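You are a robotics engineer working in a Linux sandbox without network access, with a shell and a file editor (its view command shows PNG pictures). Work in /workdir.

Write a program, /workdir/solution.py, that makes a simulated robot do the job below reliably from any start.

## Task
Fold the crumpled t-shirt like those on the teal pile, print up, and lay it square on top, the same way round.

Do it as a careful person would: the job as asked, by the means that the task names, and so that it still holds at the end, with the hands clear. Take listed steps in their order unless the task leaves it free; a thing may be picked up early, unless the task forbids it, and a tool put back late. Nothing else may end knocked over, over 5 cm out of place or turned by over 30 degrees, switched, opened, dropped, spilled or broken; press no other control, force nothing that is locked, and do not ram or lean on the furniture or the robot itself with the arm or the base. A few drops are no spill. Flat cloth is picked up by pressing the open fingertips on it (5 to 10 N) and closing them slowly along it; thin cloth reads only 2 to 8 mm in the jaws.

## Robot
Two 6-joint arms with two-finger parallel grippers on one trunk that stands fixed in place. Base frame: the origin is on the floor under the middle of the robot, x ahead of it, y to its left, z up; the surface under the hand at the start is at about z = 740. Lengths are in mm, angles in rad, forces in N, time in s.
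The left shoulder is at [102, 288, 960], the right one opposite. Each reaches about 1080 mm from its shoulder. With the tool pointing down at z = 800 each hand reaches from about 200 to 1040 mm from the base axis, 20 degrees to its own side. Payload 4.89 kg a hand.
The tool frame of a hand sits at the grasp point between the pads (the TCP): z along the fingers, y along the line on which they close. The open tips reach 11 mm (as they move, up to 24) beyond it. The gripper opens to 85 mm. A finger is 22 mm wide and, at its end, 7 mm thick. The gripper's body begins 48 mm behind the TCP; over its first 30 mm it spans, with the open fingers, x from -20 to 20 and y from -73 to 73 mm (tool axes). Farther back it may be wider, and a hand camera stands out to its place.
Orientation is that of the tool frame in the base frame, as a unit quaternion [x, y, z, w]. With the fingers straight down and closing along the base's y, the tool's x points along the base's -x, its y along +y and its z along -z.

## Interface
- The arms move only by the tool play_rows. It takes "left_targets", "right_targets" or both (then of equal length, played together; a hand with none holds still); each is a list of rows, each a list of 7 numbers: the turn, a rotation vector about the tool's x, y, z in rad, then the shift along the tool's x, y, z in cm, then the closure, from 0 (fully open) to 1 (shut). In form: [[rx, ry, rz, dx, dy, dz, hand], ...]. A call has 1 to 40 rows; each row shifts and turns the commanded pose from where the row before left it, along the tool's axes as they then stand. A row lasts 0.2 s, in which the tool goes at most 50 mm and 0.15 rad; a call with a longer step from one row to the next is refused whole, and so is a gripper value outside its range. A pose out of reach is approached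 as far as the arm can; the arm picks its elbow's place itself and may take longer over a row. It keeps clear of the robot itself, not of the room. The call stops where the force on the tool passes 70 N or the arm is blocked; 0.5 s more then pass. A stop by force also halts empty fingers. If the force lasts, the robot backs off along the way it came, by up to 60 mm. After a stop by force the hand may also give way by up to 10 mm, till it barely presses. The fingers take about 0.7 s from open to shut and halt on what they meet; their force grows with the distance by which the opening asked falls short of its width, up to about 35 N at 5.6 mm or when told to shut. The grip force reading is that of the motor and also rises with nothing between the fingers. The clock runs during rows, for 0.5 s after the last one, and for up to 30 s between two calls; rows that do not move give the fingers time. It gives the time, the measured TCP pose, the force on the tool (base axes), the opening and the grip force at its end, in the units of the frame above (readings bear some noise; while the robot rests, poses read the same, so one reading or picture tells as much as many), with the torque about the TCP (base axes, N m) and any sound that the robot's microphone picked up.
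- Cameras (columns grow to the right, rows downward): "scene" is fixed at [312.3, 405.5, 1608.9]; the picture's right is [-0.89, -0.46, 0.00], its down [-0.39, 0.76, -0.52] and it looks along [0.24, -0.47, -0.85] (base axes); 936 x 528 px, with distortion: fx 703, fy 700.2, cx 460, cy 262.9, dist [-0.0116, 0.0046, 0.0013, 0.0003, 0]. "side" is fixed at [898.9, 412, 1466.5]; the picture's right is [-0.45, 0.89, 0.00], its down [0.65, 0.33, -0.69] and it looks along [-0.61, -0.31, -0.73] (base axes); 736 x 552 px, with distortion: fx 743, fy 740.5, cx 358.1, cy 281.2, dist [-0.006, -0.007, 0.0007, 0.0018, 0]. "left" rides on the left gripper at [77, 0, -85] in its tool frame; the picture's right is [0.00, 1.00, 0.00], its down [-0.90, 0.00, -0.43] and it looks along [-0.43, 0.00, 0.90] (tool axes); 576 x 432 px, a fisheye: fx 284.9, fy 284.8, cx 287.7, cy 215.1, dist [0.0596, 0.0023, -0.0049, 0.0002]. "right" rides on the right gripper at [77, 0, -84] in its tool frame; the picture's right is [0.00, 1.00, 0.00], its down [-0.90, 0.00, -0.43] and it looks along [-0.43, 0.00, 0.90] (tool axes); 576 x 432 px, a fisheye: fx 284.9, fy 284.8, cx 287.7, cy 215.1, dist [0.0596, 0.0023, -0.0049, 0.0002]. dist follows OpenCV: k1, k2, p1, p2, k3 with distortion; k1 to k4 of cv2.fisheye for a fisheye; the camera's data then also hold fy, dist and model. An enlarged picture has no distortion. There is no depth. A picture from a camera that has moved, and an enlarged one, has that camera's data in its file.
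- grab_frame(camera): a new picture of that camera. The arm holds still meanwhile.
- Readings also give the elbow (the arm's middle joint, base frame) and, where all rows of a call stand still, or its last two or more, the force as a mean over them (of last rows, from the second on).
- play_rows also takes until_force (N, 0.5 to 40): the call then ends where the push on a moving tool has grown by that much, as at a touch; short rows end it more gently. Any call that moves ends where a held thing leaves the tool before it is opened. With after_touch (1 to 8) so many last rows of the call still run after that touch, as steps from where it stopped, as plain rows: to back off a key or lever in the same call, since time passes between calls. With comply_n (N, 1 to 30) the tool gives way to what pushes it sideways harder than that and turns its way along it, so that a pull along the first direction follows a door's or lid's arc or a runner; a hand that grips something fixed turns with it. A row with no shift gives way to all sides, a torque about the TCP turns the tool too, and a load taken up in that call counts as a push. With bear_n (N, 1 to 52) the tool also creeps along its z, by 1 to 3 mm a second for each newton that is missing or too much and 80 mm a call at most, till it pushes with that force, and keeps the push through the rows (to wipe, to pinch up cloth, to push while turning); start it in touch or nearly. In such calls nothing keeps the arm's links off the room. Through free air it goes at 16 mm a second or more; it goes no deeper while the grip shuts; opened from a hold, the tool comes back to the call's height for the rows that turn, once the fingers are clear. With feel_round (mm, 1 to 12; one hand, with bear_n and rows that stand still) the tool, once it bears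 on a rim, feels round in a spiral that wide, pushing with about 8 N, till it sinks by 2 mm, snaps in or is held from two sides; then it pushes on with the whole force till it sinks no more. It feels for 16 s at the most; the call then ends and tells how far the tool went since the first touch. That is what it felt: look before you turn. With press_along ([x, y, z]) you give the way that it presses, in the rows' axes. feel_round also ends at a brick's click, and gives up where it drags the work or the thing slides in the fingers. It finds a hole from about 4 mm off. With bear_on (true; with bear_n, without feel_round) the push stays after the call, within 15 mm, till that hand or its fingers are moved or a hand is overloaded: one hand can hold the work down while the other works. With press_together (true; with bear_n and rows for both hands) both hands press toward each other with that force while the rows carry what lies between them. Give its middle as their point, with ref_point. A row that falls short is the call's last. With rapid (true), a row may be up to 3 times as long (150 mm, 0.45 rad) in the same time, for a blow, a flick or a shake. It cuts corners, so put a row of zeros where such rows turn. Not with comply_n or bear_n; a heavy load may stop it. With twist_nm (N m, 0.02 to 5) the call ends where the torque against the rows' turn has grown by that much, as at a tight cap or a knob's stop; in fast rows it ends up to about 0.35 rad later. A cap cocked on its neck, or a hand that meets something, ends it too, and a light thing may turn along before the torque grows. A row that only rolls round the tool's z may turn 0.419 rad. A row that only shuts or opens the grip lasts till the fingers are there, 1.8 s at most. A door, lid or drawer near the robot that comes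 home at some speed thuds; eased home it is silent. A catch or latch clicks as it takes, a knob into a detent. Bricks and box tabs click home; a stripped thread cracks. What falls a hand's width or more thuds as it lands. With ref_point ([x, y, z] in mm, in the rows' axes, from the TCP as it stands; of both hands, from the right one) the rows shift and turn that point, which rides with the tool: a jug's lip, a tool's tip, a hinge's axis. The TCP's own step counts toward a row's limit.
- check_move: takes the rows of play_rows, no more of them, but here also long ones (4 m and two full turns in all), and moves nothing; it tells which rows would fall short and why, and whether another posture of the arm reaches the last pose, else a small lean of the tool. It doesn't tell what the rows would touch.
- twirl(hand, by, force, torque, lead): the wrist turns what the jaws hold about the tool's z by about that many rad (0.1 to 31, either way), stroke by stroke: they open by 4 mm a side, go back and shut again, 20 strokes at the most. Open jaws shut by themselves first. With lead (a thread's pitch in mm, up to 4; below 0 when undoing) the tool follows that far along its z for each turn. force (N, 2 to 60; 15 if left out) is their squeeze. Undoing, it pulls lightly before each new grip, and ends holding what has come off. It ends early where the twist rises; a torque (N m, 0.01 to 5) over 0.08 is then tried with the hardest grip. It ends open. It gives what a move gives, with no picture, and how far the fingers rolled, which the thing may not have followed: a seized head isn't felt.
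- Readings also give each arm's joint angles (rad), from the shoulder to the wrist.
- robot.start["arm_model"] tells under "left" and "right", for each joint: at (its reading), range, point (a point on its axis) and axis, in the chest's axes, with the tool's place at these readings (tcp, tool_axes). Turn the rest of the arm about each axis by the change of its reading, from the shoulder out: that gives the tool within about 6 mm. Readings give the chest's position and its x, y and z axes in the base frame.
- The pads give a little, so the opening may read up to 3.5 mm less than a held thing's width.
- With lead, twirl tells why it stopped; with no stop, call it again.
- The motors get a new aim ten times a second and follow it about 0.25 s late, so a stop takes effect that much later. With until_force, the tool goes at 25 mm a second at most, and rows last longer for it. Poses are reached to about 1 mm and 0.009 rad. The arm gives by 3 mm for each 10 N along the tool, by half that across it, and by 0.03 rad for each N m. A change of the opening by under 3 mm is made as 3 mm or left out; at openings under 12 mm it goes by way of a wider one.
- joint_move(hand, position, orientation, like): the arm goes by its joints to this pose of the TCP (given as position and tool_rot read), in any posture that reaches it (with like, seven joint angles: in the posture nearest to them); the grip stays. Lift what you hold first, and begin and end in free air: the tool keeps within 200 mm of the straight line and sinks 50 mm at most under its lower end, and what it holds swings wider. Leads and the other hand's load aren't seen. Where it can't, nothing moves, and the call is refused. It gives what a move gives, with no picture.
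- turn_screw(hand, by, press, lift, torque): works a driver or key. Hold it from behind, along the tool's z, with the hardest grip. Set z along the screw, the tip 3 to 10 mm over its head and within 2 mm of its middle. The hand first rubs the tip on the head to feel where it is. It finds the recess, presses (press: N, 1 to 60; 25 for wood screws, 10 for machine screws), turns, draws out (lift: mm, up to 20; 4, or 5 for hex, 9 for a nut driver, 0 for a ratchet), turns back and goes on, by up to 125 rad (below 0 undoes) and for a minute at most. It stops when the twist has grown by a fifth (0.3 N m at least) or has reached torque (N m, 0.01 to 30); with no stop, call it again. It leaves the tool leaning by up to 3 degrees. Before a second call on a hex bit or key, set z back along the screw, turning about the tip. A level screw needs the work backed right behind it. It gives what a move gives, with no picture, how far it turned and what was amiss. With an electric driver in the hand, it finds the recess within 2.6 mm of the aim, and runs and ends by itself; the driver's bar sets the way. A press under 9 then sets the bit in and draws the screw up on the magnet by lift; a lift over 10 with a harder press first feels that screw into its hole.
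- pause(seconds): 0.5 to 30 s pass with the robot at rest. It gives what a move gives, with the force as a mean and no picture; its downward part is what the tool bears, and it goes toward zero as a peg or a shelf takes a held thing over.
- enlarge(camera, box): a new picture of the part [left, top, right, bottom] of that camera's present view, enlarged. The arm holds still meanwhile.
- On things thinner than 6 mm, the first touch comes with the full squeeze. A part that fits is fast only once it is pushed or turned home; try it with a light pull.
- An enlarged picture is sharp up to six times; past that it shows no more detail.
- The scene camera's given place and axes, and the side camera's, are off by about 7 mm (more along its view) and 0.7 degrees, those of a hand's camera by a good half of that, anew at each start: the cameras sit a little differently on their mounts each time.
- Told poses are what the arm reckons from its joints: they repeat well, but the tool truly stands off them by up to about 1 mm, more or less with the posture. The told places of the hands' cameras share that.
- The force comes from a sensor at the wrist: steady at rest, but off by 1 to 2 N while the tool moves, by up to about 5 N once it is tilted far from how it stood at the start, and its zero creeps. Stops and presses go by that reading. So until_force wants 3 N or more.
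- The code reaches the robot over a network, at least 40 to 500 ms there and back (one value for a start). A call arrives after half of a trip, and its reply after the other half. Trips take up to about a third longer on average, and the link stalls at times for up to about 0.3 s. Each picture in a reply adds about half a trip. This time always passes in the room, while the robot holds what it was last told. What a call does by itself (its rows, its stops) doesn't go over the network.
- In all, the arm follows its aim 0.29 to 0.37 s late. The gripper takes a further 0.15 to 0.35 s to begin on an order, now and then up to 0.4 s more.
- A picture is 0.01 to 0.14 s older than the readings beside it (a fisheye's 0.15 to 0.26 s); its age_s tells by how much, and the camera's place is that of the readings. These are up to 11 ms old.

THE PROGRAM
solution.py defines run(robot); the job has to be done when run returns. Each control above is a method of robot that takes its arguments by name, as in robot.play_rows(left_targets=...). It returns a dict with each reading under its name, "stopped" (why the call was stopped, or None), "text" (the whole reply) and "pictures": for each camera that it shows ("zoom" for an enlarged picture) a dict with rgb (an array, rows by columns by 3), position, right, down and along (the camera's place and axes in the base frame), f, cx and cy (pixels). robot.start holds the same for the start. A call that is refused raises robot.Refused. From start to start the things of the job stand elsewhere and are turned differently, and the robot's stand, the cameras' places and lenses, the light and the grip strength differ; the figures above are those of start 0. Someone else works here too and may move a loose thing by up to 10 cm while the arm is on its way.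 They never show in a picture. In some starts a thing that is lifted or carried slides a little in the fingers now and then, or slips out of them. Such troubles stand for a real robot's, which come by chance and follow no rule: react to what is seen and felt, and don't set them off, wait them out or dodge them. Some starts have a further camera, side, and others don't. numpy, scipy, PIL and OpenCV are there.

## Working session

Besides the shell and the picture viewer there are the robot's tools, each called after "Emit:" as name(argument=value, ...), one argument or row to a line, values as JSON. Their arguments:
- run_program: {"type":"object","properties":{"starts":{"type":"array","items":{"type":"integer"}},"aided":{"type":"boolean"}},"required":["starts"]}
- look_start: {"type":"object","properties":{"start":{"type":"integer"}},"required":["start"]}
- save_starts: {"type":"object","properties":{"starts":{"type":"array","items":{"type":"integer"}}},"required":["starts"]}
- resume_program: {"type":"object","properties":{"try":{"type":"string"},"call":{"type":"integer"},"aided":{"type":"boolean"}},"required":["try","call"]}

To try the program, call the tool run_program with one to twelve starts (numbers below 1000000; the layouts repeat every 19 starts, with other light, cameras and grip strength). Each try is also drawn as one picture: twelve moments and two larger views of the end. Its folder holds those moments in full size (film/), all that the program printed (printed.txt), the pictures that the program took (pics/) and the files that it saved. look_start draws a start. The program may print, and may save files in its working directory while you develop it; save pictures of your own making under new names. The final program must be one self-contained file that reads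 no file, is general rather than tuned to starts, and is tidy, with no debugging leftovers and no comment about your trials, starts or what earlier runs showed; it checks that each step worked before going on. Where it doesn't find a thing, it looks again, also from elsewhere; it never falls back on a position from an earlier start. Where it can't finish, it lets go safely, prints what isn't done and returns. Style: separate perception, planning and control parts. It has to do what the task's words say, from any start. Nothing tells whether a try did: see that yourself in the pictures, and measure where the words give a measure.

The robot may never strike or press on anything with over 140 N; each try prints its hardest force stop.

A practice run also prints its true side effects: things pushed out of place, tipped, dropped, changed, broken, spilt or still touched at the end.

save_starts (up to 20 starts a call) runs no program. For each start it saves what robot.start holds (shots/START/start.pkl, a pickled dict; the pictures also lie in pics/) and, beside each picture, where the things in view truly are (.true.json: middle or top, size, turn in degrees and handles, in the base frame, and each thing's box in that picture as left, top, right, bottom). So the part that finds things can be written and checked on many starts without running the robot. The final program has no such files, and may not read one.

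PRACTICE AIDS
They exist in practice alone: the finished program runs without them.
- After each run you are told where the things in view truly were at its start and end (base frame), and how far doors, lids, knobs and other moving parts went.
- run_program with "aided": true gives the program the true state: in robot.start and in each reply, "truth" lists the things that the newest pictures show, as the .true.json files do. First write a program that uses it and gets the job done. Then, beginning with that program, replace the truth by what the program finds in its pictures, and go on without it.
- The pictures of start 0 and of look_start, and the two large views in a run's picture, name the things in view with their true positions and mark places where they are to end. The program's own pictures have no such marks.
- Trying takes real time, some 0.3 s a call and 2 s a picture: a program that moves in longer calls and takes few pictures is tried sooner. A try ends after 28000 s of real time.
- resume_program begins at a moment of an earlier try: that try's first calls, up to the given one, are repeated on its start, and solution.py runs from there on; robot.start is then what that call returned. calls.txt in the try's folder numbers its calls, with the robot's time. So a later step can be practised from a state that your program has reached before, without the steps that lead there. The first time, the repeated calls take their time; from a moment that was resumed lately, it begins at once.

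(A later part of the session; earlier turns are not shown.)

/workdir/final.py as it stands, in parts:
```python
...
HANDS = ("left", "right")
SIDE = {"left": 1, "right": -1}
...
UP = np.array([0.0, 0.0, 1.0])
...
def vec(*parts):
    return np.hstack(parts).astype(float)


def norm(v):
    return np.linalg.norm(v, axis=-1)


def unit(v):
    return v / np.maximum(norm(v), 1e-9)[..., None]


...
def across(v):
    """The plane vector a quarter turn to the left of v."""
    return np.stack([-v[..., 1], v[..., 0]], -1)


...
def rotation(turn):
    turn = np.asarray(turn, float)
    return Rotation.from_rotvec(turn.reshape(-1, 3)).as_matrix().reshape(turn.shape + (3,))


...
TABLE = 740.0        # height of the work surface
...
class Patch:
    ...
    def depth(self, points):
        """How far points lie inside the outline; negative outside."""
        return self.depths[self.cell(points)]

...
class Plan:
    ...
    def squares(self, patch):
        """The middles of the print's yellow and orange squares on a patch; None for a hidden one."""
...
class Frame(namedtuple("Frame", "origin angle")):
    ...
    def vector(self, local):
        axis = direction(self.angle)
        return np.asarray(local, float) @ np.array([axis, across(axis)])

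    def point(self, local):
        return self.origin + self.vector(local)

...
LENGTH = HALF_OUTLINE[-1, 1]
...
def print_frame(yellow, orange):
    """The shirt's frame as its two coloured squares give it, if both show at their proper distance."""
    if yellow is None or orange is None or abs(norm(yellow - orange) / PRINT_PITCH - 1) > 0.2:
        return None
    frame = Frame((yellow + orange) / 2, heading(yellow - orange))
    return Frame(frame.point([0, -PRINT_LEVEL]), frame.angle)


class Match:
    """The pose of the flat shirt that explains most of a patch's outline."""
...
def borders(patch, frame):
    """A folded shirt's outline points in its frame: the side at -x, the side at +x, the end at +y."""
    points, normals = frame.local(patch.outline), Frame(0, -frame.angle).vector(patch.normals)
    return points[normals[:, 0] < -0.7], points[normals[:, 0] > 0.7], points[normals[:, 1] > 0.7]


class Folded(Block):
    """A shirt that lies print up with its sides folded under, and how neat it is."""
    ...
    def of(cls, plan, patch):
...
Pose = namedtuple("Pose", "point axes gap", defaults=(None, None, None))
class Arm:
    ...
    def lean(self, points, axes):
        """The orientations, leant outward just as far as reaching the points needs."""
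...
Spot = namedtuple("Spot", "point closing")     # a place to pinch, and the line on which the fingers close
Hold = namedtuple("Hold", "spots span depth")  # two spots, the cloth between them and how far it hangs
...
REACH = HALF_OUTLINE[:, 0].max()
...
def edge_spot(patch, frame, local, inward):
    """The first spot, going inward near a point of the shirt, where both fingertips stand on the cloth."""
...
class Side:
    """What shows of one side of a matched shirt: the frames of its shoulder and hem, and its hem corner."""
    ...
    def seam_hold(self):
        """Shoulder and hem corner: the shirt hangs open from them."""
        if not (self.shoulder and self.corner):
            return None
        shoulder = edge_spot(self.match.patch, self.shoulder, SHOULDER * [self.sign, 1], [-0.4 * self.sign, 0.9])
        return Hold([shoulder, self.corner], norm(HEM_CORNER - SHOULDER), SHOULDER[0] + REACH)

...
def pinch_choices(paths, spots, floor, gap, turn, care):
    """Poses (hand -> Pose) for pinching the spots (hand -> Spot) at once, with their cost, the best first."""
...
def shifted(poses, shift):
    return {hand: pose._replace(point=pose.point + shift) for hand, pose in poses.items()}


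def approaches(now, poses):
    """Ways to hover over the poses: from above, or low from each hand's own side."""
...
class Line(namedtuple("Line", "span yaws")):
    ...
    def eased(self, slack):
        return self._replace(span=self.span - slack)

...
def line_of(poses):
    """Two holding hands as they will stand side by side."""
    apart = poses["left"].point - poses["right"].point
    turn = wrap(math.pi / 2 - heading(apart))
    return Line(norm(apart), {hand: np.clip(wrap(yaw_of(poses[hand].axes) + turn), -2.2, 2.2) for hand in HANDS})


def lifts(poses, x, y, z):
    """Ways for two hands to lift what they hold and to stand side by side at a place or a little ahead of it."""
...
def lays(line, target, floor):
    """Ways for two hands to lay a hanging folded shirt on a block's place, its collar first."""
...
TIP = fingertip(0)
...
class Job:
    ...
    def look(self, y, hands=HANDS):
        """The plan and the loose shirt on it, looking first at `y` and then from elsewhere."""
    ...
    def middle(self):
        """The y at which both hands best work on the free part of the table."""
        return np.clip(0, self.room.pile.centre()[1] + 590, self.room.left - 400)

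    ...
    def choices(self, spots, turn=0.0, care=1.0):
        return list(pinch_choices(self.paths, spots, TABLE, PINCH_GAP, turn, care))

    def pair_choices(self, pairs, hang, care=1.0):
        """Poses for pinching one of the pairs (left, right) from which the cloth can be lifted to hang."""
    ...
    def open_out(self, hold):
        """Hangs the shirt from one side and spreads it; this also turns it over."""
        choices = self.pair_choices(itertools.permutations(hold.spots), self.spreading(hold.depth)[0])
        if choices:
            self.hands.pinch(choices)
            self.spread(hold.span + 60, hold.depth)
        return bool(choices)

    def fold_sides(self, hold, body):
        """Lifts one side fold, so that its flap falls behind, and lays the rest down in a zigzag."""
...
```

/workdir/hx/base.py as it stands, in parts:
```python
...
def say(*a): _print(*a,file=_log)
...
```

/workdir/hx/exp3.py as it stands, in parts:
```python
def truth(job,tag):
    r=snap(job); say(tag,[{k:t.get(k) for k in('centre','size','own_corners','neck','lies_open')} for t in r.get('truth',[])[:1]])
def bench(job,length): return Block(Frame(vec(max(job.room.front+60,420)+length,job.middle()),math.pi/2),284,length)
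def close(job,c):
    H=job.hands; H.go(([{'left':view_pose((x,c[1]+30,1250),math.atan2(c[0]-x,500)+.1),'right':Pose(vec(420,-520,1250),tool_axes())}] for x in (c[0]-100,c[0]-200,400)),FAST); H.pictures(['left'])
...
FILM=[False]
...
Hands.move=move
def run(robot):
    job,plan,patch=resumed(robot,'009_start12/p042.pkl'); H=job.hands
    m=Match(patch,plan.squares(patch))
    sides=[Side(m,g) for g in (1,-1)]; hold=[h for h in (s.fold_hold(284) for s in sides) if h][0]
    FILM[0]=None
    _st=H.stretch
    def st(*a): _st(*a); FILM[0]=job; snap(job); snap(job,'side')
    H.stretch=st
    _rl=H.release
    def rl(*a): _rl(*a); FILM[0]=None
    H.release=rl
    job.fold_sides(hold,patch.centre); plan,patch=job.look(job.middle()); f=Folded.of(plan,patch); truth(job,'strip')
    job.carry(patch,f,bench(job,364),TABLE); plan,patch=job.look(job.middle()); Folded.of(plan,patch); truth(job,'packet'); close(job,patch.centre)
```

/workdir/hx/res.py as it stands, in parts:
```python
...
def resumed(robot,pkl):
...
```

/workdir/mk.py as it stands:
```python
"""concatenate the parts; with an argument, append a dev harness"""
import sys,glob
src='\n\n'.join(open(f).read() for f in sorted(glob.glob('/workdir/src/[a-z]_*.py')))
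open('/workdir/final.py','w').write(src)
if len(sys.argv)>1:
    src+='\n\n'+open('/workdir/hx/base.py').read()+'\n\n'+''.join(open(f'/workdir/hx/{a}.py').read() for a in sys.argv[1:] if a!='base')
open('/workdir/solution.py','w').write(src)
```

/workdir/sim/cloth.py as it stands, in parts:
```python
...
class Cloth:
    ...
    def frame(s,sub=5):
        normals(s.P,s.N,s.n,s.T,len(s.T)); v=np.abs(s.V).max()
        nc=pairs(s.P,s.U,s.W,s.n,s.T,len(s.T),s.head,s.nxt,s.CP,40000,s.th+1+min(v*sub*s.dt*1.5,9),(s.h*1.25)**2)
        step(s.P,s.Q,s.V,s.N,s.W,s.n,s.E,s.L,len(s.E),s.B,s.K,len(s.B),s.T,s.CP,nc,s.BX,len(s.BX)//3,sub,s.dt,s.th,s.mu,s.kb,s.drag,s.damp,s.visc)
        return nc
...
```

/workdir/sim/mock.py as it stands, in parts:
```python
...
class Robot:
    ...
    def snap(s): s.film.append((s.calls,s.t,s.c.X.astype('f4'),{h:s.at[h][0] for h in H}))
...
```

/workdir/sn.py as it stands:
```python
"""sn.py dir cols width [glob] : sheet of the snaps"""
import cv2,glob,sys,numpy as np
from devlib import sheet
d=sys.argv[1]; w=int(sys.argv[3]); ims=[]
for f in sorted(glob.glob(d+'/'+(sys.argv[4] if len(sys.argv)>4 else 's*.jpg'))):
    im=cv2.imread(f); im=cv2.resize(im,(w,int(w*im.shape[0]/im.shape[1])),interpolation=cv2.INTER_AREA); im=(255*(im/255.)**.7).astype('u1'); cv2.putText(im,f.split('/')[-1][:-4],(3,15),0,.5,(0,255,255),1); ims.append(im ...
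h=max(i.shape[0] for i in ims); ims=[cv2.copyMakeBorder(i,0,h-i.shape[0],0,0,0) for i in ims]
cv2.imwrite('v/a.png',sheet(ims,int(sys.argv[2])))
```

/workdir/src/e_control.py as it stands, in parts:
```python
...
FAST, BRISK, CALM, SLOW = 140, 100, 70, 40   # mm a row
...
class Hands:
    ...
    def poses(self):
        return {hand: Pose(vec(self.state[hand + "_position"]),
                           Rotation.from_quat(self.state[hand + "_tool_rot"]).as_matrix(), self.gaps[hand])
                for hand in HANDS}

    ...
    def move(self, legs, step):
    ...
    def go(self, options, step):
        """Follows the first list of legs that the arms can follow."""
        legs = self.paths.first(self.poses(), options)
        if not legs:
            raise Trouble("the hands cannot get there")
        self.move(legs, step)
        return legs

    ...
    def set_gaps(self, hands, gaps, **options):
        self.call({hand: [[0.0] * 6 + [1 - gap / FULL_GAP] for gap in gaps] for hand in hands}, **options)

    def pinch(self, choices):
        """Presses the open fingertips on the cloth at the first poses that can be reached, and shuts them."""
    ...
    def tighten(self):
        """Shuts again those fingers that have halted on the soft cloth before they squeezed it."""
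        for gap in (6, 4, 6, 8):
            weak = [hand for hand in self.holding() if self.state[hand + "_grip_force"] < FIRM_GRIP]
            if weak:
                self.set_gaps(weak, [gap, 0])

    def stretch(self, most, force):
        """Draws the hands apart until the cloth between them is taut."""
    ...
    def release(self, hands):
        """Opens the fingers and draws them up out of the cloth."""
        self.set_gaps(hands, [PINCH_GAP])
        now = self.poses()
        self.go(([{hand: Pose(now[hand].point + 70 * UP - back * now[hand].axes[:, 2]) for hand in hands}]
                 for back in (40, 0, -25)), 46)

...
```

Emit:
resume_program(
  try="013_start12",
  call=63,
  aided=true,
)

```text
start 12: the program ran to its end; ended at 153 s after 21 calls; force stops 0; side effects: none; picture: runs/014_start12/film.png
truly, at the start (base frame, mm): teal t-shirt middle [535.0, -89.0, 781.0], its own corners (two of the hem, then the upper outer ends) [[395.0, -59.0, 742.0], [533.0, -71.0, 741.0], [457.0, -174.0, 743.0], [458.0, -17.0, 741.0]], the middle of its top edge [675.0, -84.0, 749.0], 13% lying open; folded teal t-shirt middle [452.0, -624.0, 769.0], turned -89.0 degrees; folded teal t-shirt middle [469.0, -619.0, 749.0], turned -91.0 degrees
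truly, at the end (base frame, mm): teal t-shirt middle [612.0, 11.0, 756.0], its own corners (two of the hem, then the upper outer ends) [[672.0, 193.0, 742.0], [705.0, -146.0, 742.0], [764.0, -146.0, 741.0], [666.0, 70.0, 745.0]], the middle of its top edge [800.0, 80.0, 742.0], 37% lying open
```

```bash
cd /workdir && cut -c1-250 runs/014_start12/log.txt | tail -n +2; python3 sn.py runs/014_start12 4 400
```

```text
folded [586. -27.] -0.1 w 271 l 653 off 5 jut 9 box 0.93
DO carry
#1 carry/pinch n6 real 166 clk 119.7  l[711, 12, 793] F[1.9, -1.0, 0.4] gap 48.4 gf 0.0 r[464, 8, 790] F[1.0, 0.4, 1.2] gap 48.4 gf 0.0
#2 carry/pinch n2 real 176 clk 121.7  l[709, 10, 770] F[1.4, -1.2, 1.0] gap 48.4 gf 0.1 r[468, 11, 768] F[0.0, -0.3, 2.0] gap 48.4 gf 0.3
#3 carry/pinch n3 real 230 clk 129.5  l[708, 9, 769] F[0.9, -2.0, 7.0] gap 6.0 gf 18.9 r[468, 11, 768] F[-1.3, -0.7, 8.2] gap 4.0 gf 6.9
#4 pinch/tighten n2 real 246 clk 131.9  r[468, 11, 769] F[0.3, 0.6, 1.8] gap 3.1 gf 22.7
#5 carry n12 real 271 clk 135.9  l[541, 93, 1187] F[-0.1, 0.3, -1.3] gap 5.5 gf 16.4 r[541, -146, 1187] F[0.6, -0.3, -0.1] gap 2.9 gf 22.9
#6 st/stretch n2 real 279 clk 137.7 stopped in row 2 (left hand): the force on the tool changed by as much l[541, 110, 1186] F[0.6, -1.4, -0.8] gap 5.5 gf 17.4 r[541, -163, 1187] F[-0.3, 1.2, 0.2] gap 2.9 gf 22.7
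#9 carry n21 real 317 clk 143.3  l[438, 136, 777] F[-2.1, 1.9, -2.2] gap 5.2 gf 16.7 r[438, -136, 776] F[3.1, 2.8, 0.6] gap 2.9 gf 22.7
#12 rl/release n1 real 329 clk 145.3  l[438, 135, 776] F[-2.5, 2.6, -2.1] gap 48.4 gf 0.0 r[438, -136, 776] F[3.4, 1.3, 0.2] gap 47.5 gf 0.0
#13 rl/release n3 real 329 clk 146.7  l[410, 135, 874] F[-3.5, 3.1, -3.2] gap 48.4 gf 0.1 r[409, -136, 874] F[2.7, 2.0, -0.1] gap 47.5 gf 0.1
#16 look/travel n5 real 333 clk 150.2  l[413, 240, 1398] F[-0.3, 0.0, -0.5] gap 85.2 gf 0.0 r[412, -239, 1398] F[0.2, -0.1, 0.0] gap 85.2 gf 0.0
#18 pictures ('left', 'right')
folded [621. -11.] 92.7 w 371 l 354 off 9 jut 20 box 0.85
packet [{'centre': [612.0, 11.0, 756.0], 'size': None, 'own_corners': [[672.0, 193.0, 742.0], [705.0, -146.0, 742.0], [764.0, -146.0, 741.0], [666.0, 70.0, 745.0]], 'neck': [800.0, 80.0, 742.0], 'lies_open': 0.37}]
#20 close n3 real 336 clk 152.5  l[590, 25, 1153] F[1.4, -1.6, -0.5] gap 85.2 gf 0.1 r[420, -521, 1250] F[0.4, -0.2, 0.5] gap 85.2 gf 0.1
#21 pictures ['left']
```

View /workdir/v/a.png

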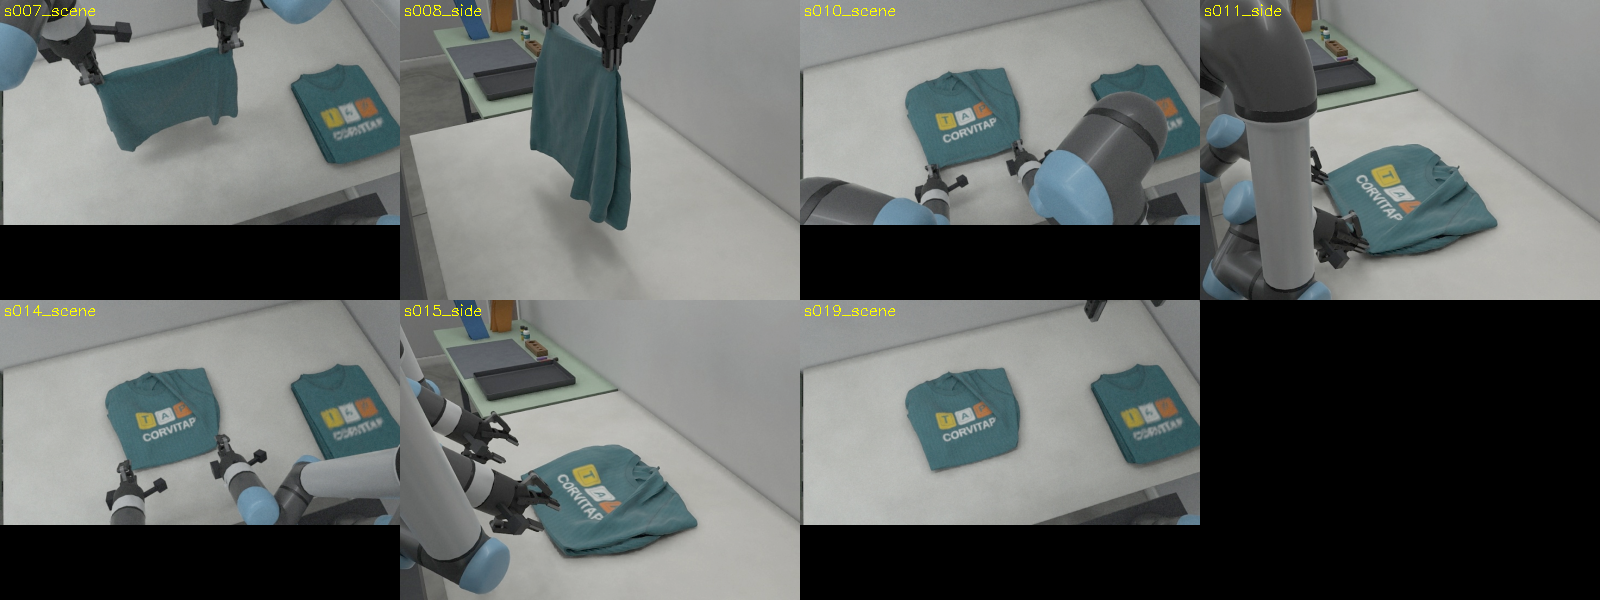

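```bash
cd /workdir && python3 - <<'EOF'
s=open('hx/exp3.py').read()
i=s.index('def run(robot)')
open('hx/film.py','w').write(s[:i]+'''def filmed(job):
    H=job.hands; _st=H.stretch; _rl=H.release
    def st(*a): _st(*a); FILM[0]=job; snap(job); snap(job,'side')
    def rl(*a): FILM[0]=None; _rl(*a)
    H.stretch=st; H.release=rl
''')
open('hx/exp5.py','w').write('''
def run(robot):
    job,plan,patch=resumed(robot,'009_start12/p042.pkl'); H=job.hands; filmed(job)
    fr=Match(patch,plan.squares(patch)).frame; L=370
    spots={h:edge_spot(patch,fr,[SIDE[h]*200,L],[-SIDE[h],0]) for h in HANDS}
    hang=540,job.middle(),TABLE+L+TIP+90
    H.pinch(job.pair_choices([(spots['left'],spots['right'])],hang,4)); H.go(lifts(H.poses(),*hang),CALM); H.stretch(480,3)
    H.go(lays(line_of(H.poses()).eased(2),bench(job,L),TABLE),SLOW); H.release(HANDS)
    plan,patch=job.look(job.middle()); truth(job,'half'); fr=print_frame(*plan.squares(patch))
    end=np.median(borders(patch,fr)[2][:,1]); say('end',end); g=1 if job.middle()<0 else -1
    hem=2*end-LENGTH+10; say('hem',hem)
    a=Spot(fr.point([g*142,hem+14]),fr.vector([1,0]))
    job.fold_sides(Hold([a,edge_spot(patch,fr,[g*142,end],[0,-1])],end-hem,142+REACH),patch.centre)
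    plan,patch=job.look(job.middle()); Folded.of(plan,patch); truth(job,'packet'); close(job,patch.centre)
''')
EOF
python3 mk.py res film exp5
```

```text
(no output)
```

Emit:
resume_program(
  try="009_start12",
  call=42,
  aided=true,
)

```text
start 12: the program ran to its end; ended at 151 s after 39 calls; force stops 0; side effects: none; picture: runs/015_start12/film.png
truly, at the start (base frame, mm): teal t-shirt middle [535.0, -89.0, 781.0], its own corners (two of the hem, then the upper outer ends) [[395.0, -59.0, 742.0], [533.0, -71.0, 741.0], [457.0, -174.0, 743.0], [458.0, -17.0, 741.0]], the middle of its top edge [675.0, -84.0, 749.0], 13% lying open; folded teal t-shirt middle [452.0, -624.0, 769.0], turned -89.0 degrees; folded teal t-shirt middle [469.0, -619.0, 749.0], turned -91.0 degrees
truly, at the end (base frame, mm): teal t-shirt middle [584.0, 50.0, 759.0], its own corners (two of the hem, then the upper outer ends) [[430.0, 168.0, 754.0], [653.0, 216.0, 742.0], [586.0, -70.0, 755.0], [475.0, 2.0, 741.0]], the middle of its top edge [666.0, -195.0, 751.0], 31% lying open
```

```bash
cd /workdir && cut -c1-250 runs/015_start12/log.txt | tail -n +2; python3 sn.py runs/015_start12 4 400
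```

```text
match 1175 up True area 267993.0 ['hc', 'shc']
#1 pinch n7 real 6 clk 82.2  l[904, 17, 793] F[-1.4, 1.0, -0.7] gap 48.0 gf 0.0 r[558, 10, 793] F[0.4, 0.9, 0.6] gap 48.4 gf 0.1
#2 pinch n2 real 10 clk 83.5  l[904, 17, 770] F[-1.2, 1.0, -0.6] gap 48.0 gf 0.0 r[560, 11, 770] F[0.9, 0.3, 0.9] gap 48.4 gf 0.0
#3 pinch n3 real 59 clk 90.9  l[907, 17, 770] F[-1.1, 1.7, 6.5] gap 6.0 gf 11.0 r[561, 11, 769] F[0.6, 0.9, 6.7] gap 5.5 gf 13.8
#4 pinch/tighten n2 real 77 clk 93.4  l[906, 17, 771] F[-1.4, 1.6, 0.8] gap 5.2 gf 22.9
#5  n12 real 106 clk 97.4  l[544, 173, 1219] F[0.1, -1.4, -0.9] gap 4.3 gf 22.7 r[542, -173, 1220] F[-0.3, 0.8, 0.2] gap 4.8 gf 22.3
#6 st/stretch n4 real 118 clk 99.6 stopped in row 3 (right hand): the force on the tool changed by as muc l[544, 199, 1219] F[0.4, -3.4, -1.1] gap 4.3 gf 22.9 r[543, -199, 1220] F[-0.1, 3.2, 0.5] gap 4.8 gf 22.7
#9  n21 real 156 clk 105.1  l[437, 200, 778] F[-2.7, 0.3, -1.7] gap 4.0 gf 23.4 r[437, -199, 777] F[3.0, 4.9, 0.1] gap 4.8 gf 22.7
#12 rl/release n1 real 171 clk 108.0  l[437, 200, 776] F[-3.1, 2.9, -1.8] gap 48.0 gf 0.0 r[438, -198, 776] F[2.2, 2.0, 0.9] gap 48.0 gf 0.0
#13 rl/release n3 real 173 clk 110.2  l[408, 200, 874] F[-2.7, 2.9, -2.6] gap 48.0 gf 0.1 r[409, -199, 874] F[2.8, 1.7, -0.2] gap 48.0 gf 0.1
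#14 look/travel n5 real 174 clk 112.5  l[412, 241, 1397] F[0.7, -0.6, 0.1] gap 85.2 gf 0.1 r[410, -242, 1397] F[0.6, 0.6, 0.6] gap 85.2 gf 0.1
#16 pictures ('left', 'right')
half [{'centre': [596.0, 4.0, 754.0], 'size': None, 'own_corners': [[643.0, 185.0, 743.0], [647.0, -171.0, 741.0], [649.0, -169.0, 757.0], [703.0, 143.0, 768.0]], 'neck': [791.0, 29.0, 742.0], 'lies_open': 0.41}]
end 367.24057487664015
hem 79.4811497532803
DO fold_sides
#18 fold_sides/pinch n6 real 185 clk 116.5  l[454, -159, 791] F[0.0, 0.1, -0.5] gap 48.0 gf 0.0 r[716, -162, 794] F[-0.7, 0.1, 0.8] gap 48.0 gf 0.0
#19 fold_sides/pinch n2 real 192 clk 117.8  l[457, -160, 768] F[0.5, 0.9, 2.2] gap 48.0 gf 0.0 r[715, -166, 770] F[-0.5, 0.7, 1.6] gap 48.0 gf 0.1
#20 fold_sides/pinch n3 real 245 clk 125.8  l[457, -160, 770] F[-0.7, 1.2, 7.3] gap 4.0 gf 22.9 r[714, -166, 768] F[-0.6, -1.1, 7.4] gap 5.2 gf 2.1
#21 pinch/tighten n2 real 258 clk 127.8  r[714, -166, 768] F[-0.5, 0.2, 1.8] gap 3.1 gf 22.7
#22 fold_sides n10 real 285 clk 131.4  l[430, 124, 1293] F[0.0, -0.6, -1.3] gap 3.6 gf 23.0 r[431, -131, 1291] F[-0.4, 0.6, 0.4] gap 3.1 gf 23.0
#23 st/stretch n2 real 294 clk 133.3 stopped in row 2 (left hand): the force on the tool changed by as much l[429, 142, 1292] F[0.7, -3.6, -1.6] gap 3.6 gf 22.3 r[431, -148, 1290] F[-0.2, 3.3, 0.7] gap 3.1 gf 22.6
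#26 fold_sides n9 real 315 clk 136.5  l[734, 143, 1070] F[-0.4, -2.2, 0.2] gap 3.6 gf 23.4 r[733, -142, 1070] F[-0.7, 2.6, 1.1] gap 3.1 gf 23.0
#29 fold_sides n9 real 339 clk 139.5  l[461, 144, 777] F[-2.7, 0.0, -1.0] gap 3.6 gf 22.5 r[459, -144, 778] F[2.7, 4.6, 0.4] gap 3.1 gf 22.5
#32 rl/release n1 real 358 clk 142.7  l[462, 144, 776] F[-2.9, 3.5, -0.2] gap 48.8 gf 0.0 r[459, -144, 777] F[2.9, 1.3, 0.0] gap 48.4 gf 0.1
#33 rl/release n3 real 365 clk 144.9  l[432, 145, 874] F[-2.7, 2.7, -2.8] gap 48.4 gf 0.1 r[430, -144, 875] F[2.6, 1.5, 0.4] gap 48.4 gf 0.0
#34 look/travel n5 real 366 clk 147.2  l[413, 238, 1397] F[0.0, 0.2, -0.2] gap 85.2 gf 0.0 r[409, -241, 1397] F[-0.3, 0.3, 0.9] gap 85.2 gf 0.0
#36 pictures ('left', 'right')
folded [584.   0.] 4.9 w 251 l 405 off 39 jut 32 box 0.8
packet [{'centre': [584.0, 50.0, 759.0], 'size': None, 'own_corners': [[430.0, 168.0, 754.0], [653.0, 216.0, 742.0], [586.0, -70.0, 755.0], [475.0, 2.0, 741.0]], 'neck': [666.0, -195.0, 751.0], 'lies_open': 0.31}]
#38 close n3 real 371 clk 150.3  l[548, 44, 1157] F[1.0, -0.8, -0.1] gap 85.2 gf 0.0 r[420, -519, 1250] F[0.1, -0.1, 0.0] gap 85.2 gf 0.1
#39 pictures ['left']
```

View /workdir/v/a.png

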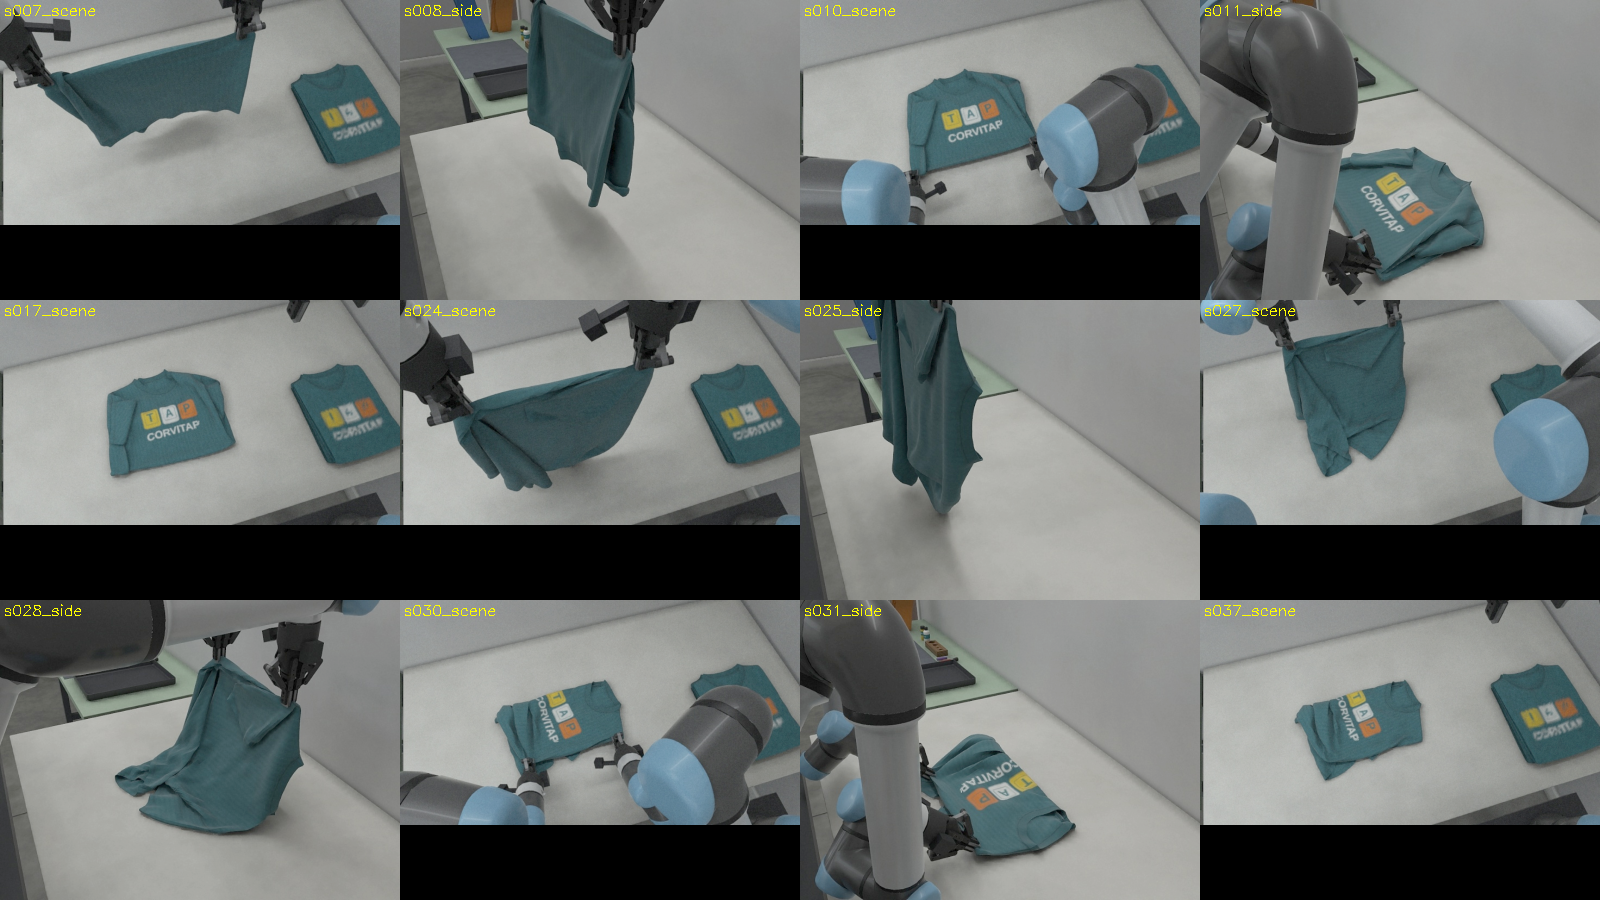

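```bash
cd /workdir && cat > hx/exp6.py <<'EOF'
def half(job,plan,patch,L=364,inset=16):
    H=job.hands; m=Match(patch,plan.squares(patch))
    side=min((Side(m,g) for g in (1,-1)),key=lambda s:m.frame.vector([s.sign,0])[0]); x=side.sign*142; top=34
    sh=side.shoulder.point([x,top]); hem=side.hem.point([x,LENGTH]); way=unit(hem-sh); full=norm(hem-sh)+top
    say('line',sh.round(),hem.round(),'full',full)
    line=sh+np.arange(-20,40)[:,None]*way; sh=line[np.argmax(patch.depth(line)>0)]
    line=hem-np.arange(-20,40)[:,None]*way; hem=line[np.argmax(patch.depth(line)>0)]; full=norm(hem-sh)+top; say('line',sh.round(),hem.round(),'full',full)
    a=sh+14*way; fold=sh+(L-top)*way; b=2*fold-a-8*way
    hand='left'
    H.pinch(p for _,p in job.choices({hand:Spot(a,way)},care=4))
    p=H.poses()[hand]; D=norm(b-a); lean=lambda t:rotation(t*vec(across(way),0))@p.axes
    H.move([{hand:Pose(vec(a+way*.1*D,TABLE+TIP+.16*D))},{hand:Pose(vec((a+b)/2,TABLE+TIP+.43*D),lean(.3))}],CALM); snap(job); snap(job,'side')
    H.move([{hand:Pose(vec(b-way*.1*D,TABLE+TIP+.14*D),lean(.6))},{hand:Pose(vec(b+way*0,TABLE+36),lean(.7))}],46); snap(job); snap(job,'side')
    H.release([hand]); plan,patch=job.look(job.middle()); truth(job,'half')
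    return plan,patch,hem,fold,way
def second(job,patch,hem,fold,way,inset=16):
    line=fold+np.arange(-40,60)[:,None]*way; end=line[np.argmax(patch.depth(line)>14)]; say('fold',fold.round(),'pinch',end.round(),'hem',hem.round())
    job.fold_sides(Hold([Spot(hem-inset*way,across(way)),Spot(end,across(way))],norm(hem-end)+20,142+REACH),patch.centre)
    plan,patch=job.look(job.middle()); Folded.of(plan,patch); truth(job,'packet'); close(job,patch.centre)
def run(robot):
    job,plan,patch=resumed(robot,'009_start12/p042.pkl'); H=job.hands
    m=Match(patch,plan.squares(patch)); side=min((Side(m,g) for g in (1,-1)),key=lambda s:m.frame.vector([s.sign,0])[0])
    job.middle=lambda:120
    job.open_out(side.seam_hold()); plan,patch=job.look(job.middle()); truth(job,'flat')
    filmed(job)
    plan,patch,hem,fold,way=half(job,plan,patch)
    second(job,patch,hem,fold,way)
EOF
python3 mk.py res film exp6
```

```text
(no output)
```

Emit:
resume_program(
  try="009_start12",
  call=42,
  aided=true,
)

```text
start 12: the program ran to its end; ended at 171 s after 51 calls; force stops 0; side effects: none; picture: runs/016_start12/film.png
truly, at the start (base frame, mm): teal t-shirt middle [535.0, -89.0, 781.0], its own corners (two of the hem, then the upper outer ends) [[395.0, -59.0, 742.0], [533.0, -71.0, 741.0], [457.0, -174.0, 743.0], [458.0, -17.0, 741.0]], the middle of its top edge [675.0, -84.0, 749.0], 13% lying open; folded teal t-shirt middle [452.0, -624.0, 769.0], turned -89.0 degrees; folded teal t-shirt middle [469.0, -619.0, 749.0], turned -91.0 degrees
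truly, at the end (base frame, mm): teal t-shirt middle [547.0, 119.0, 755.0], its own corners (two of the hem, then the upper outer ends) [[478.0, 278.0, 742.0], [410.0, -38.0, 746.0], [578.0, -44.0, 768.0], [645.0, 246.0, 775.0]], the middle of its top edge [438.0, 158.0, 763.0], 32% lying open
```

```bash
cd /workdir && cut -c1-250 runs/016_start12/log.txt | tail -n +2; python3 sn.py runs/016_start12 4 400
```

```text
match 1175 up True area 267993.0 ['hc', 'shc']
DO open_out
#1 open_out/pinch n5 real 3 clk 82.1  l[550, 276, 791] F[0.2, -0.1, 0.3] gap 48.0 gf 0.0 r[554, -267, 792] F[0.0, 0.2, 0.2] gap 48.4 gf 0.1
#2 open_out/pinch n2 real 7 clk 83.3  l[550, 276, 768] F[0.2, -0.8, 0.7] gap 48.0 gf 0.2 r[555, -266, 767] F[-0.1, 0.2, -0.1] gap 48.4 gf 0.0
#3 open_out/pinch n3 real 55 clk 91.2  l[550, 275, 766] F[0.0, -0.1, 6.7] gap 4.0 gf 4.1 r[556, -266, 766] F[-0.5, -0.4, 8.3] gap 6.5 gf 3.4
#4 pinch/tighten n2 real 69 clk 93.1  l[551, 275, 767] F[0.2, -0.8, 2.0] gap 2.9 gf 22.4 r[556, -266, 766] F[-0.5, -0.1, 3.3] gap 3.6 gf 23.0
#5 open_out/spread n7 real 83 clk 95.3  l[321, 390, 1359] F[0.2, -1.2, -0.5] gap 2.9 gf 22.9 r[321, -152, 1361] F[0.3, 1.4, -1.0] gap 3.6 gf 22.9
#6 spread/stretch n4 real 92 clk 97.3 stopped in row 3 (left hand): the force on the tool changed by as much l[320, 414, 1360] F[0.4, -4.1, -0.8] gap 2.9 gf 23.0 r[322, -176, 1361] F[0.2, 3.5, -0.1] gap 3.6 gf 23.1
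#7 open_out/spread n12 real 110 clk 100.5  l[914, 410, 781] F[-0.6, -2.8, -0.1] gap 2.9 gf 22.7 r[913, -173, 783] F[0.3, 2.8, 0.8] gap 3.6 gf 22.7
#8 spread/release n1 real 119 clk 102.3  l[914, 410, 780] F[0.1, -0.1, -0.1] gap 48.0 gf 0.1 r[914, -173, 780] F[0.6, 0.4, 0.6] gap 47.5 gf 0.0
#9 spread/release n3 real 124 clk 103.6  l[914, 410, 889] F[0.0, -0.6, -0.6] gap 48.0 gf 0.1 r[914, -173, 891] F[0.1, -0.1, 0.3] gap 47.5 gf 0.2
#10 look/travel n6 real 127 clk 106.6  l[410, 359, 1397] F[-0.2, -0.5, -0.1] gap 84.8 gf 0.1 r[413, -121, 1395] F[0.1, 0.4, 0.4] gap 85.2 gf 0.1
#12 pictures ('left', 'right')
flat [{'centre': [734.0, 90.0, 745.0], 'size': None, 'own_corners': [[553.0, 440.0, 742.0], [922.0, 434.0, 748.0], [796.0, -88.0, 753.0], [447.0, -36.0, 741.0]], 'neck': [745.0, -209.0, 742.0], 'lies_open': 0.78}]
match 1048 up False area 269109.0 ['hc', 'shc']
line [ 616. -180.] [615. 436.] full 650.06789950162
line [ 616. -180.] [615. 440.] full 654.06789950162
#14 half/pinch n7 real 132 clk 109.9  l[617, -166, 790] F[0.4, -0.7, -0.3] gap 48.0 gf 0.0
#15 half/pinch n2 real 134 clk 111.1  l[617, -166, 768] F[0.1, -0.2, -0.2] gap 48.0 gf 0.1
#16 half/pinch n3 real 173 clk 118.7  l[617, -165, 766] F[0.7, 0.6, 7.1] gap 3.1 gf 7.9
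#17 pinch/tighten n2 real 183 clk 120.7  l[617, -165, 766] F[0.6, 0.5, 2.1] gap 2.4 gf 23.2
#18 half n6 real 199 clk 123.5  l[614, 145, 1028] F[-0.2, -0.7, 0.0] gap 2.4 gf 22.5
#21 half n9 real 218 clk 126.7  l[616, 458, 776] F[-1.5, -1.4, 2.3] gap 2.4 gf 22.7
#24 rl/release n1 real 231 clk 128.8  l[616, 458, 777] F[-1.5, -1.4, 4.0] gap 48.8 gf 0.2
#25 rl/release n3 real 238 clk 131.2  l[615, 485, 877] F[-1.8, -0.5, 2.2] gap 48.4 gf 0.1
#26 look/travel n5 real 239 clk 133.9  l[412, 358, 1396] F[-0.5, 0.0, -0.5] gap 85.2 gf 0.1 r[411, -120, 1397] F[0.0, 0.4, 0.8] gap 85.2 gf 0.0
#28 pictures ('left', 'right')
half [{'centre': [694.0, 267.0, 752.0], 'size': None, 'own_corners': [[563.0, 477.0, 742.0], [928.0, 435.0, 748.0], [703.0, 263.0, 764.0], [592.0, 276.0, 745.0]], 'neck': [599.0, 335.0, 760.0], 'lies_open': 0.4}]
fold [616. 150.] pinch [616. 150.] hem [615. 440.]
DO fold_sides
#30 fold_sides/pinch n6 real 251 clk 138.0  l[614, 426, 791] F[0.7, 0.3, -0.4] gap 48.4 gf 0.0 r[612, 149, 790] F[0.2, 0.3, 0.8] gap 48.4 gf 0.0
#31 fold_sides/pinch n2 real 258 clk 139.3  l[615, 424, 768] F[0.4, 0.1, 1.6] gap 48.4 gf 0.7 r[616, 150, 769] F[0.1, 0.4, 3.6] gap 48.4 gf 0.4
#32 fold_sides/pinch n3 real 324 clk 147.0  l[615, 424, 769] F[0.7, -0.1, 6.8] gap 6.5 gf 11.4 r[616, 150, 770] F[1.6, -0.6, 7.0] gap 6.5 gf 14.3
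#33 pinch/tighten n2 real 344 clk 149.4  l[615, 423, 770] F[0.5, -0.1, 1.6] gap 5.2 gf 23.0
#34 second/fold_sides n7 real 369 clk 152.4  l[428, 256, 1289] F[-0.2, -0.4, -1.0] gap 5.2 gf 22.5 r[432, -14, 1292] F[-0.5, 0.4, 0.0] gap 5.5 gf 23.5
#35 st/stretch n2 real 380 clk 154.6 stopped in row 2 (left hand): the force on the tool changed by as much l[428, 281, 1288] F[1.1, -3.0, -0.9] gap 5.2 gf 22.9 r[433, -38, 1292] F[0.1, 2.9, 0.0] gap 5.5 gf 23.2
#38 second/fold_sides n9 real 400 clk 157.7  l[734, 277, 1071] F[0.0, -2.2, -0.4] gap 5.2 gf 22.5 r[733, -40, 1069] F[0.4, 3.0, 0.8] gap 5.5 gf 23.0
#41 second/fold_sides n9 real 428 clk 160.7  l[459, 278, 779] F[-2.5, 0.4, -2.2] gap 4.8 gf 23.0 r[460, -39, 778] F[3.3, 4.4, 1.2] gap 5.2 gf 23.2
#44 rl/release n1 real 446 clk 162.8  l[460, 279, 778] F[-2.9, 3.0, 0.3] gap 48.4 gf 0.1 r[460, -39, 778] F[3.8, 2.2, 3.1] gap 48.0 gf 0.1
#45 rl/release n2 real 458 clk 164.9  l[478, 278, 830] F[-3.0, 2.9, -3.0] gap 47.5 gf 0.1 r[477, -39, 830] F[2.7, 1.6, 0.6] gap 48.0 gf 0.0
#46 look/travel n6 real 469 clk 167.8  l[409, 360, 1397] F[-0.1, -0.7, -0.3] gap 85.2 gf 0.1 r[412, -122, 1397] F[0.4, 0.1, 0.0] gap 84.8 gf 0.0
#48 pictures ('left', 'right')
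packet [{'centre': [547.0, 119.0, 755.0], 'size': None, 'own_corners': [[478.0, 278.0, 742.0], [410.0, -38.0, 746.0], [578.0, -44.0, 768.0], [645.0, 246.0, 775.0]], 'neck': [438.0, 158.0, 763.0], 'lies_open': 0.32}]
#50 second/close n4 real 474 clk 171.1  l[506, 145, 1155] F[1.3, -0.8, 0.1] gap 85.2 gf 0.1 r[421, -518, 1250] F[0.0, -0.1, 0.1] gap 84.8 gf 0.1
#51 pictures ['left']
```

View /workdir/v/a.png

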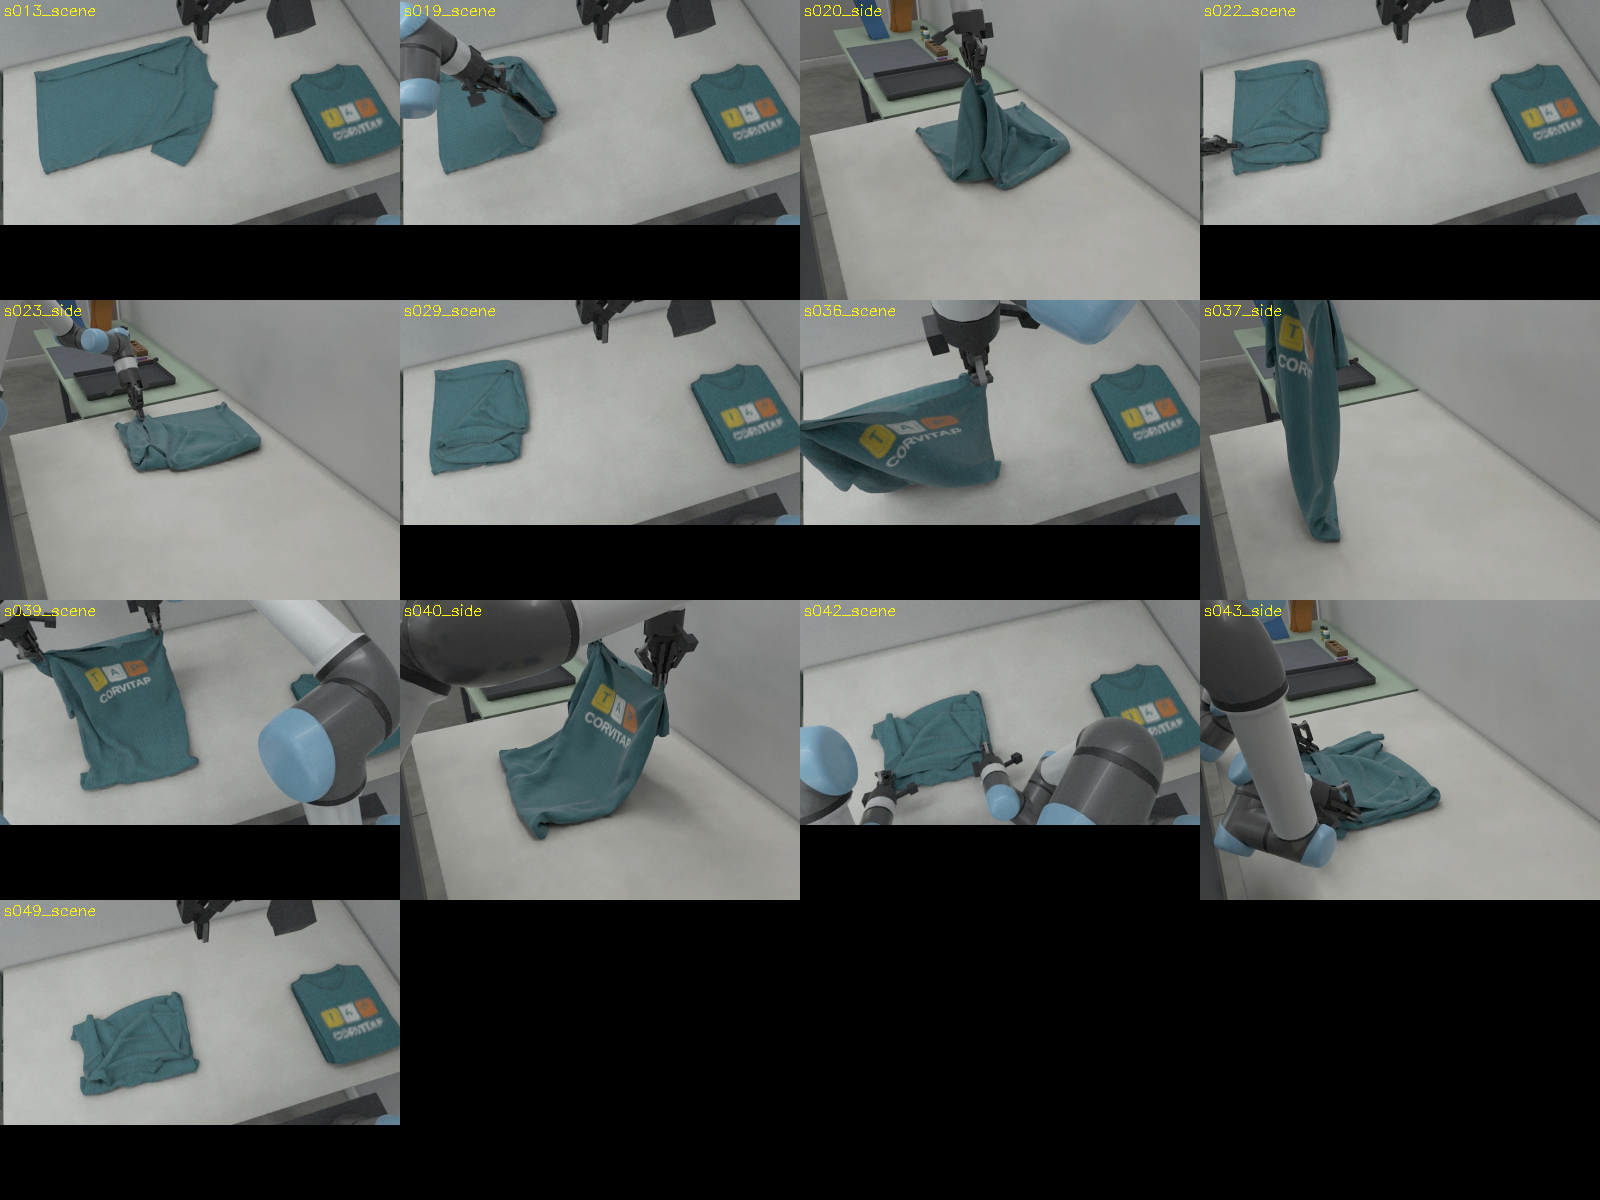

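```bash
cd /workdir && cat > hx/exp7.py <<'EOF'
def run(robot):
    job,plan,patch=resumed(robot,'013_start12/p021.pkl'); H=job.hands
    f=Folded.of(plan,patch); fr=f.frame
    def trial(tag,spots,gap,force,lift=110):
        spots={h:Spot(fr.point(p),fr.vector(c)) for h,(p,c) in spots.items()}
        now=H.poses()
        legs=H.go((w for _,p in pinch_choices(job.paths,spots,TABLE+3,gap,0,4) for w in approaches(now,p)),FAST)
        H.move([shifted(legs[-1],-23*UP)],20)
        H.set_gaps(spots,[.7*gap,.4*gap,0],bear_n=force); H.tighten()
        H.move([shifted(H.poses(),lift*UP)],46)
        say('RESULT',tag,gap,force,[H.state[h+'_finger_gap'] for h in spots]); truth(job,tag); snap(job,'side')
        H.move([shifted(H.poses(),-(lift-3)*UP)],46)
        H.set_gaps(spots,[gap]); H.move([shifted(H.poses(),60*UP)],46)
    X,Y=[1,0],[0,1]; E=f.length
    trial('a',{'left':((92,E-20),X),'right':((-92,75),X)},48,7)
    trial('b',{'left':((-92,E-20),X),'right':((92,75),X)},66,7)
    trial('c',{'left':((92,E-160),X),'right':((-92,330),X)},48,10)
    trial('d',{'left':((-122,E-160),X),'right':((122,330),X)},48,7)
EOF
python3 mk.py res film exp7
```

```text
(no output)
```

Emit:
resume_program(
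  try="013_start12",
  call=63,
  aided=true,
)

```text
start 12: the program ran to its end; ended at 196 s after 39 calls; force stops 0; side effects: none; picture: runs/017_start12/film.png
truly, at the start (base frame, mm): teal t-shirt middle [535.0, -89.0, 781.0], its own corners (two of the hem, then the upper outer ends) [[395.0, -59.0, 742.0], [533.0, -71.0, 741.0], [457.0, -174.0, 743.0], [458.0, -17.0, 741.0]], the middle of its top edge [675.0, -84.0, 749.0], 13% lying open; folded teal t-shirt middle [452.0, -624.0, 769.0], turned -89.0 degrees; folded teal t-shirt middle [469.0, -619.0, 749.0], turned -91.0 degrees
truly, at the end (base frame, mm): teal t-shirt middle [592.0, -39.0, 751.0], its own corners (two of the hem, then the upper outer ends) [[727.0, 252.0, 742.0], [433.0, 209.0, 742.0], [556.0, -230.0, 741.0], [585.0, -110.0, 741.0]], the middle of its top edge [619.0, -308.0, 742.0], 48% lying open
```

```bash
cd /workdir && grep -v "^#" runs/017_start12/log.txt | cut -c1-250 | tail -n +2; python3 sn.py runs/017_start12 2 800
```

```text
folded [586. -27.] -0.1 w 271 l 653 off 5 jut 9 box 0.93
RESULT a 48 7 [5.2, 6.5]
a [{'centre': [584.0, -49.0, 780.0], 'size': None, 'own_corners': [[704.0, 304.0, 767.0], [531.0, 239.0, 750.0], [552.0, -251.0, 744.0], [543.0, -142.0, 741.0]], 'neck': [561.0, -343.0, 764.0], 'lies_open': 0.41}]
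RESULT b 66 7 [2.9, 4.0]
b [{'centre': [590.0, -53.0, 765.0], 'size': None, 'own_corners': [[703.0, 294.0, 742.0], [506.0, 256.0, 816.0], [559.0, -259.0, 742.0], [565.0, -155.0, 741.0]], 'neck': [599.0, -346.0, 800.0], 'lies_open': 0.47}]
RESULT c 48 10 [4.3, 5.2]
c [{'centre': [587.0, -44.0, 774.0], 'size': None, 'own_corners': [[729.0, 242.0, 742.0], [486.0, 208.0, 742.0], [552.0, -235.0, 741.0], [564.0, -135.0, 741.0]], 'neck': [599.0, -326.0, 742.0], 'lies_open': 0.44}]
RESULT d 48 7 [4.0, 2.9]
d [{'centre': [594.0, -39.0, 767.0], 'size': None, 'own_corners': [[726.0, 252.0, 742.0], [451.0, 197.0, 784.0], [557.0, -229.0, 741.0], [587.0, -110.0, 741.0]], 'neck': [619.0, -308.0, 742.0], 'lies_open': 0.45}]
```

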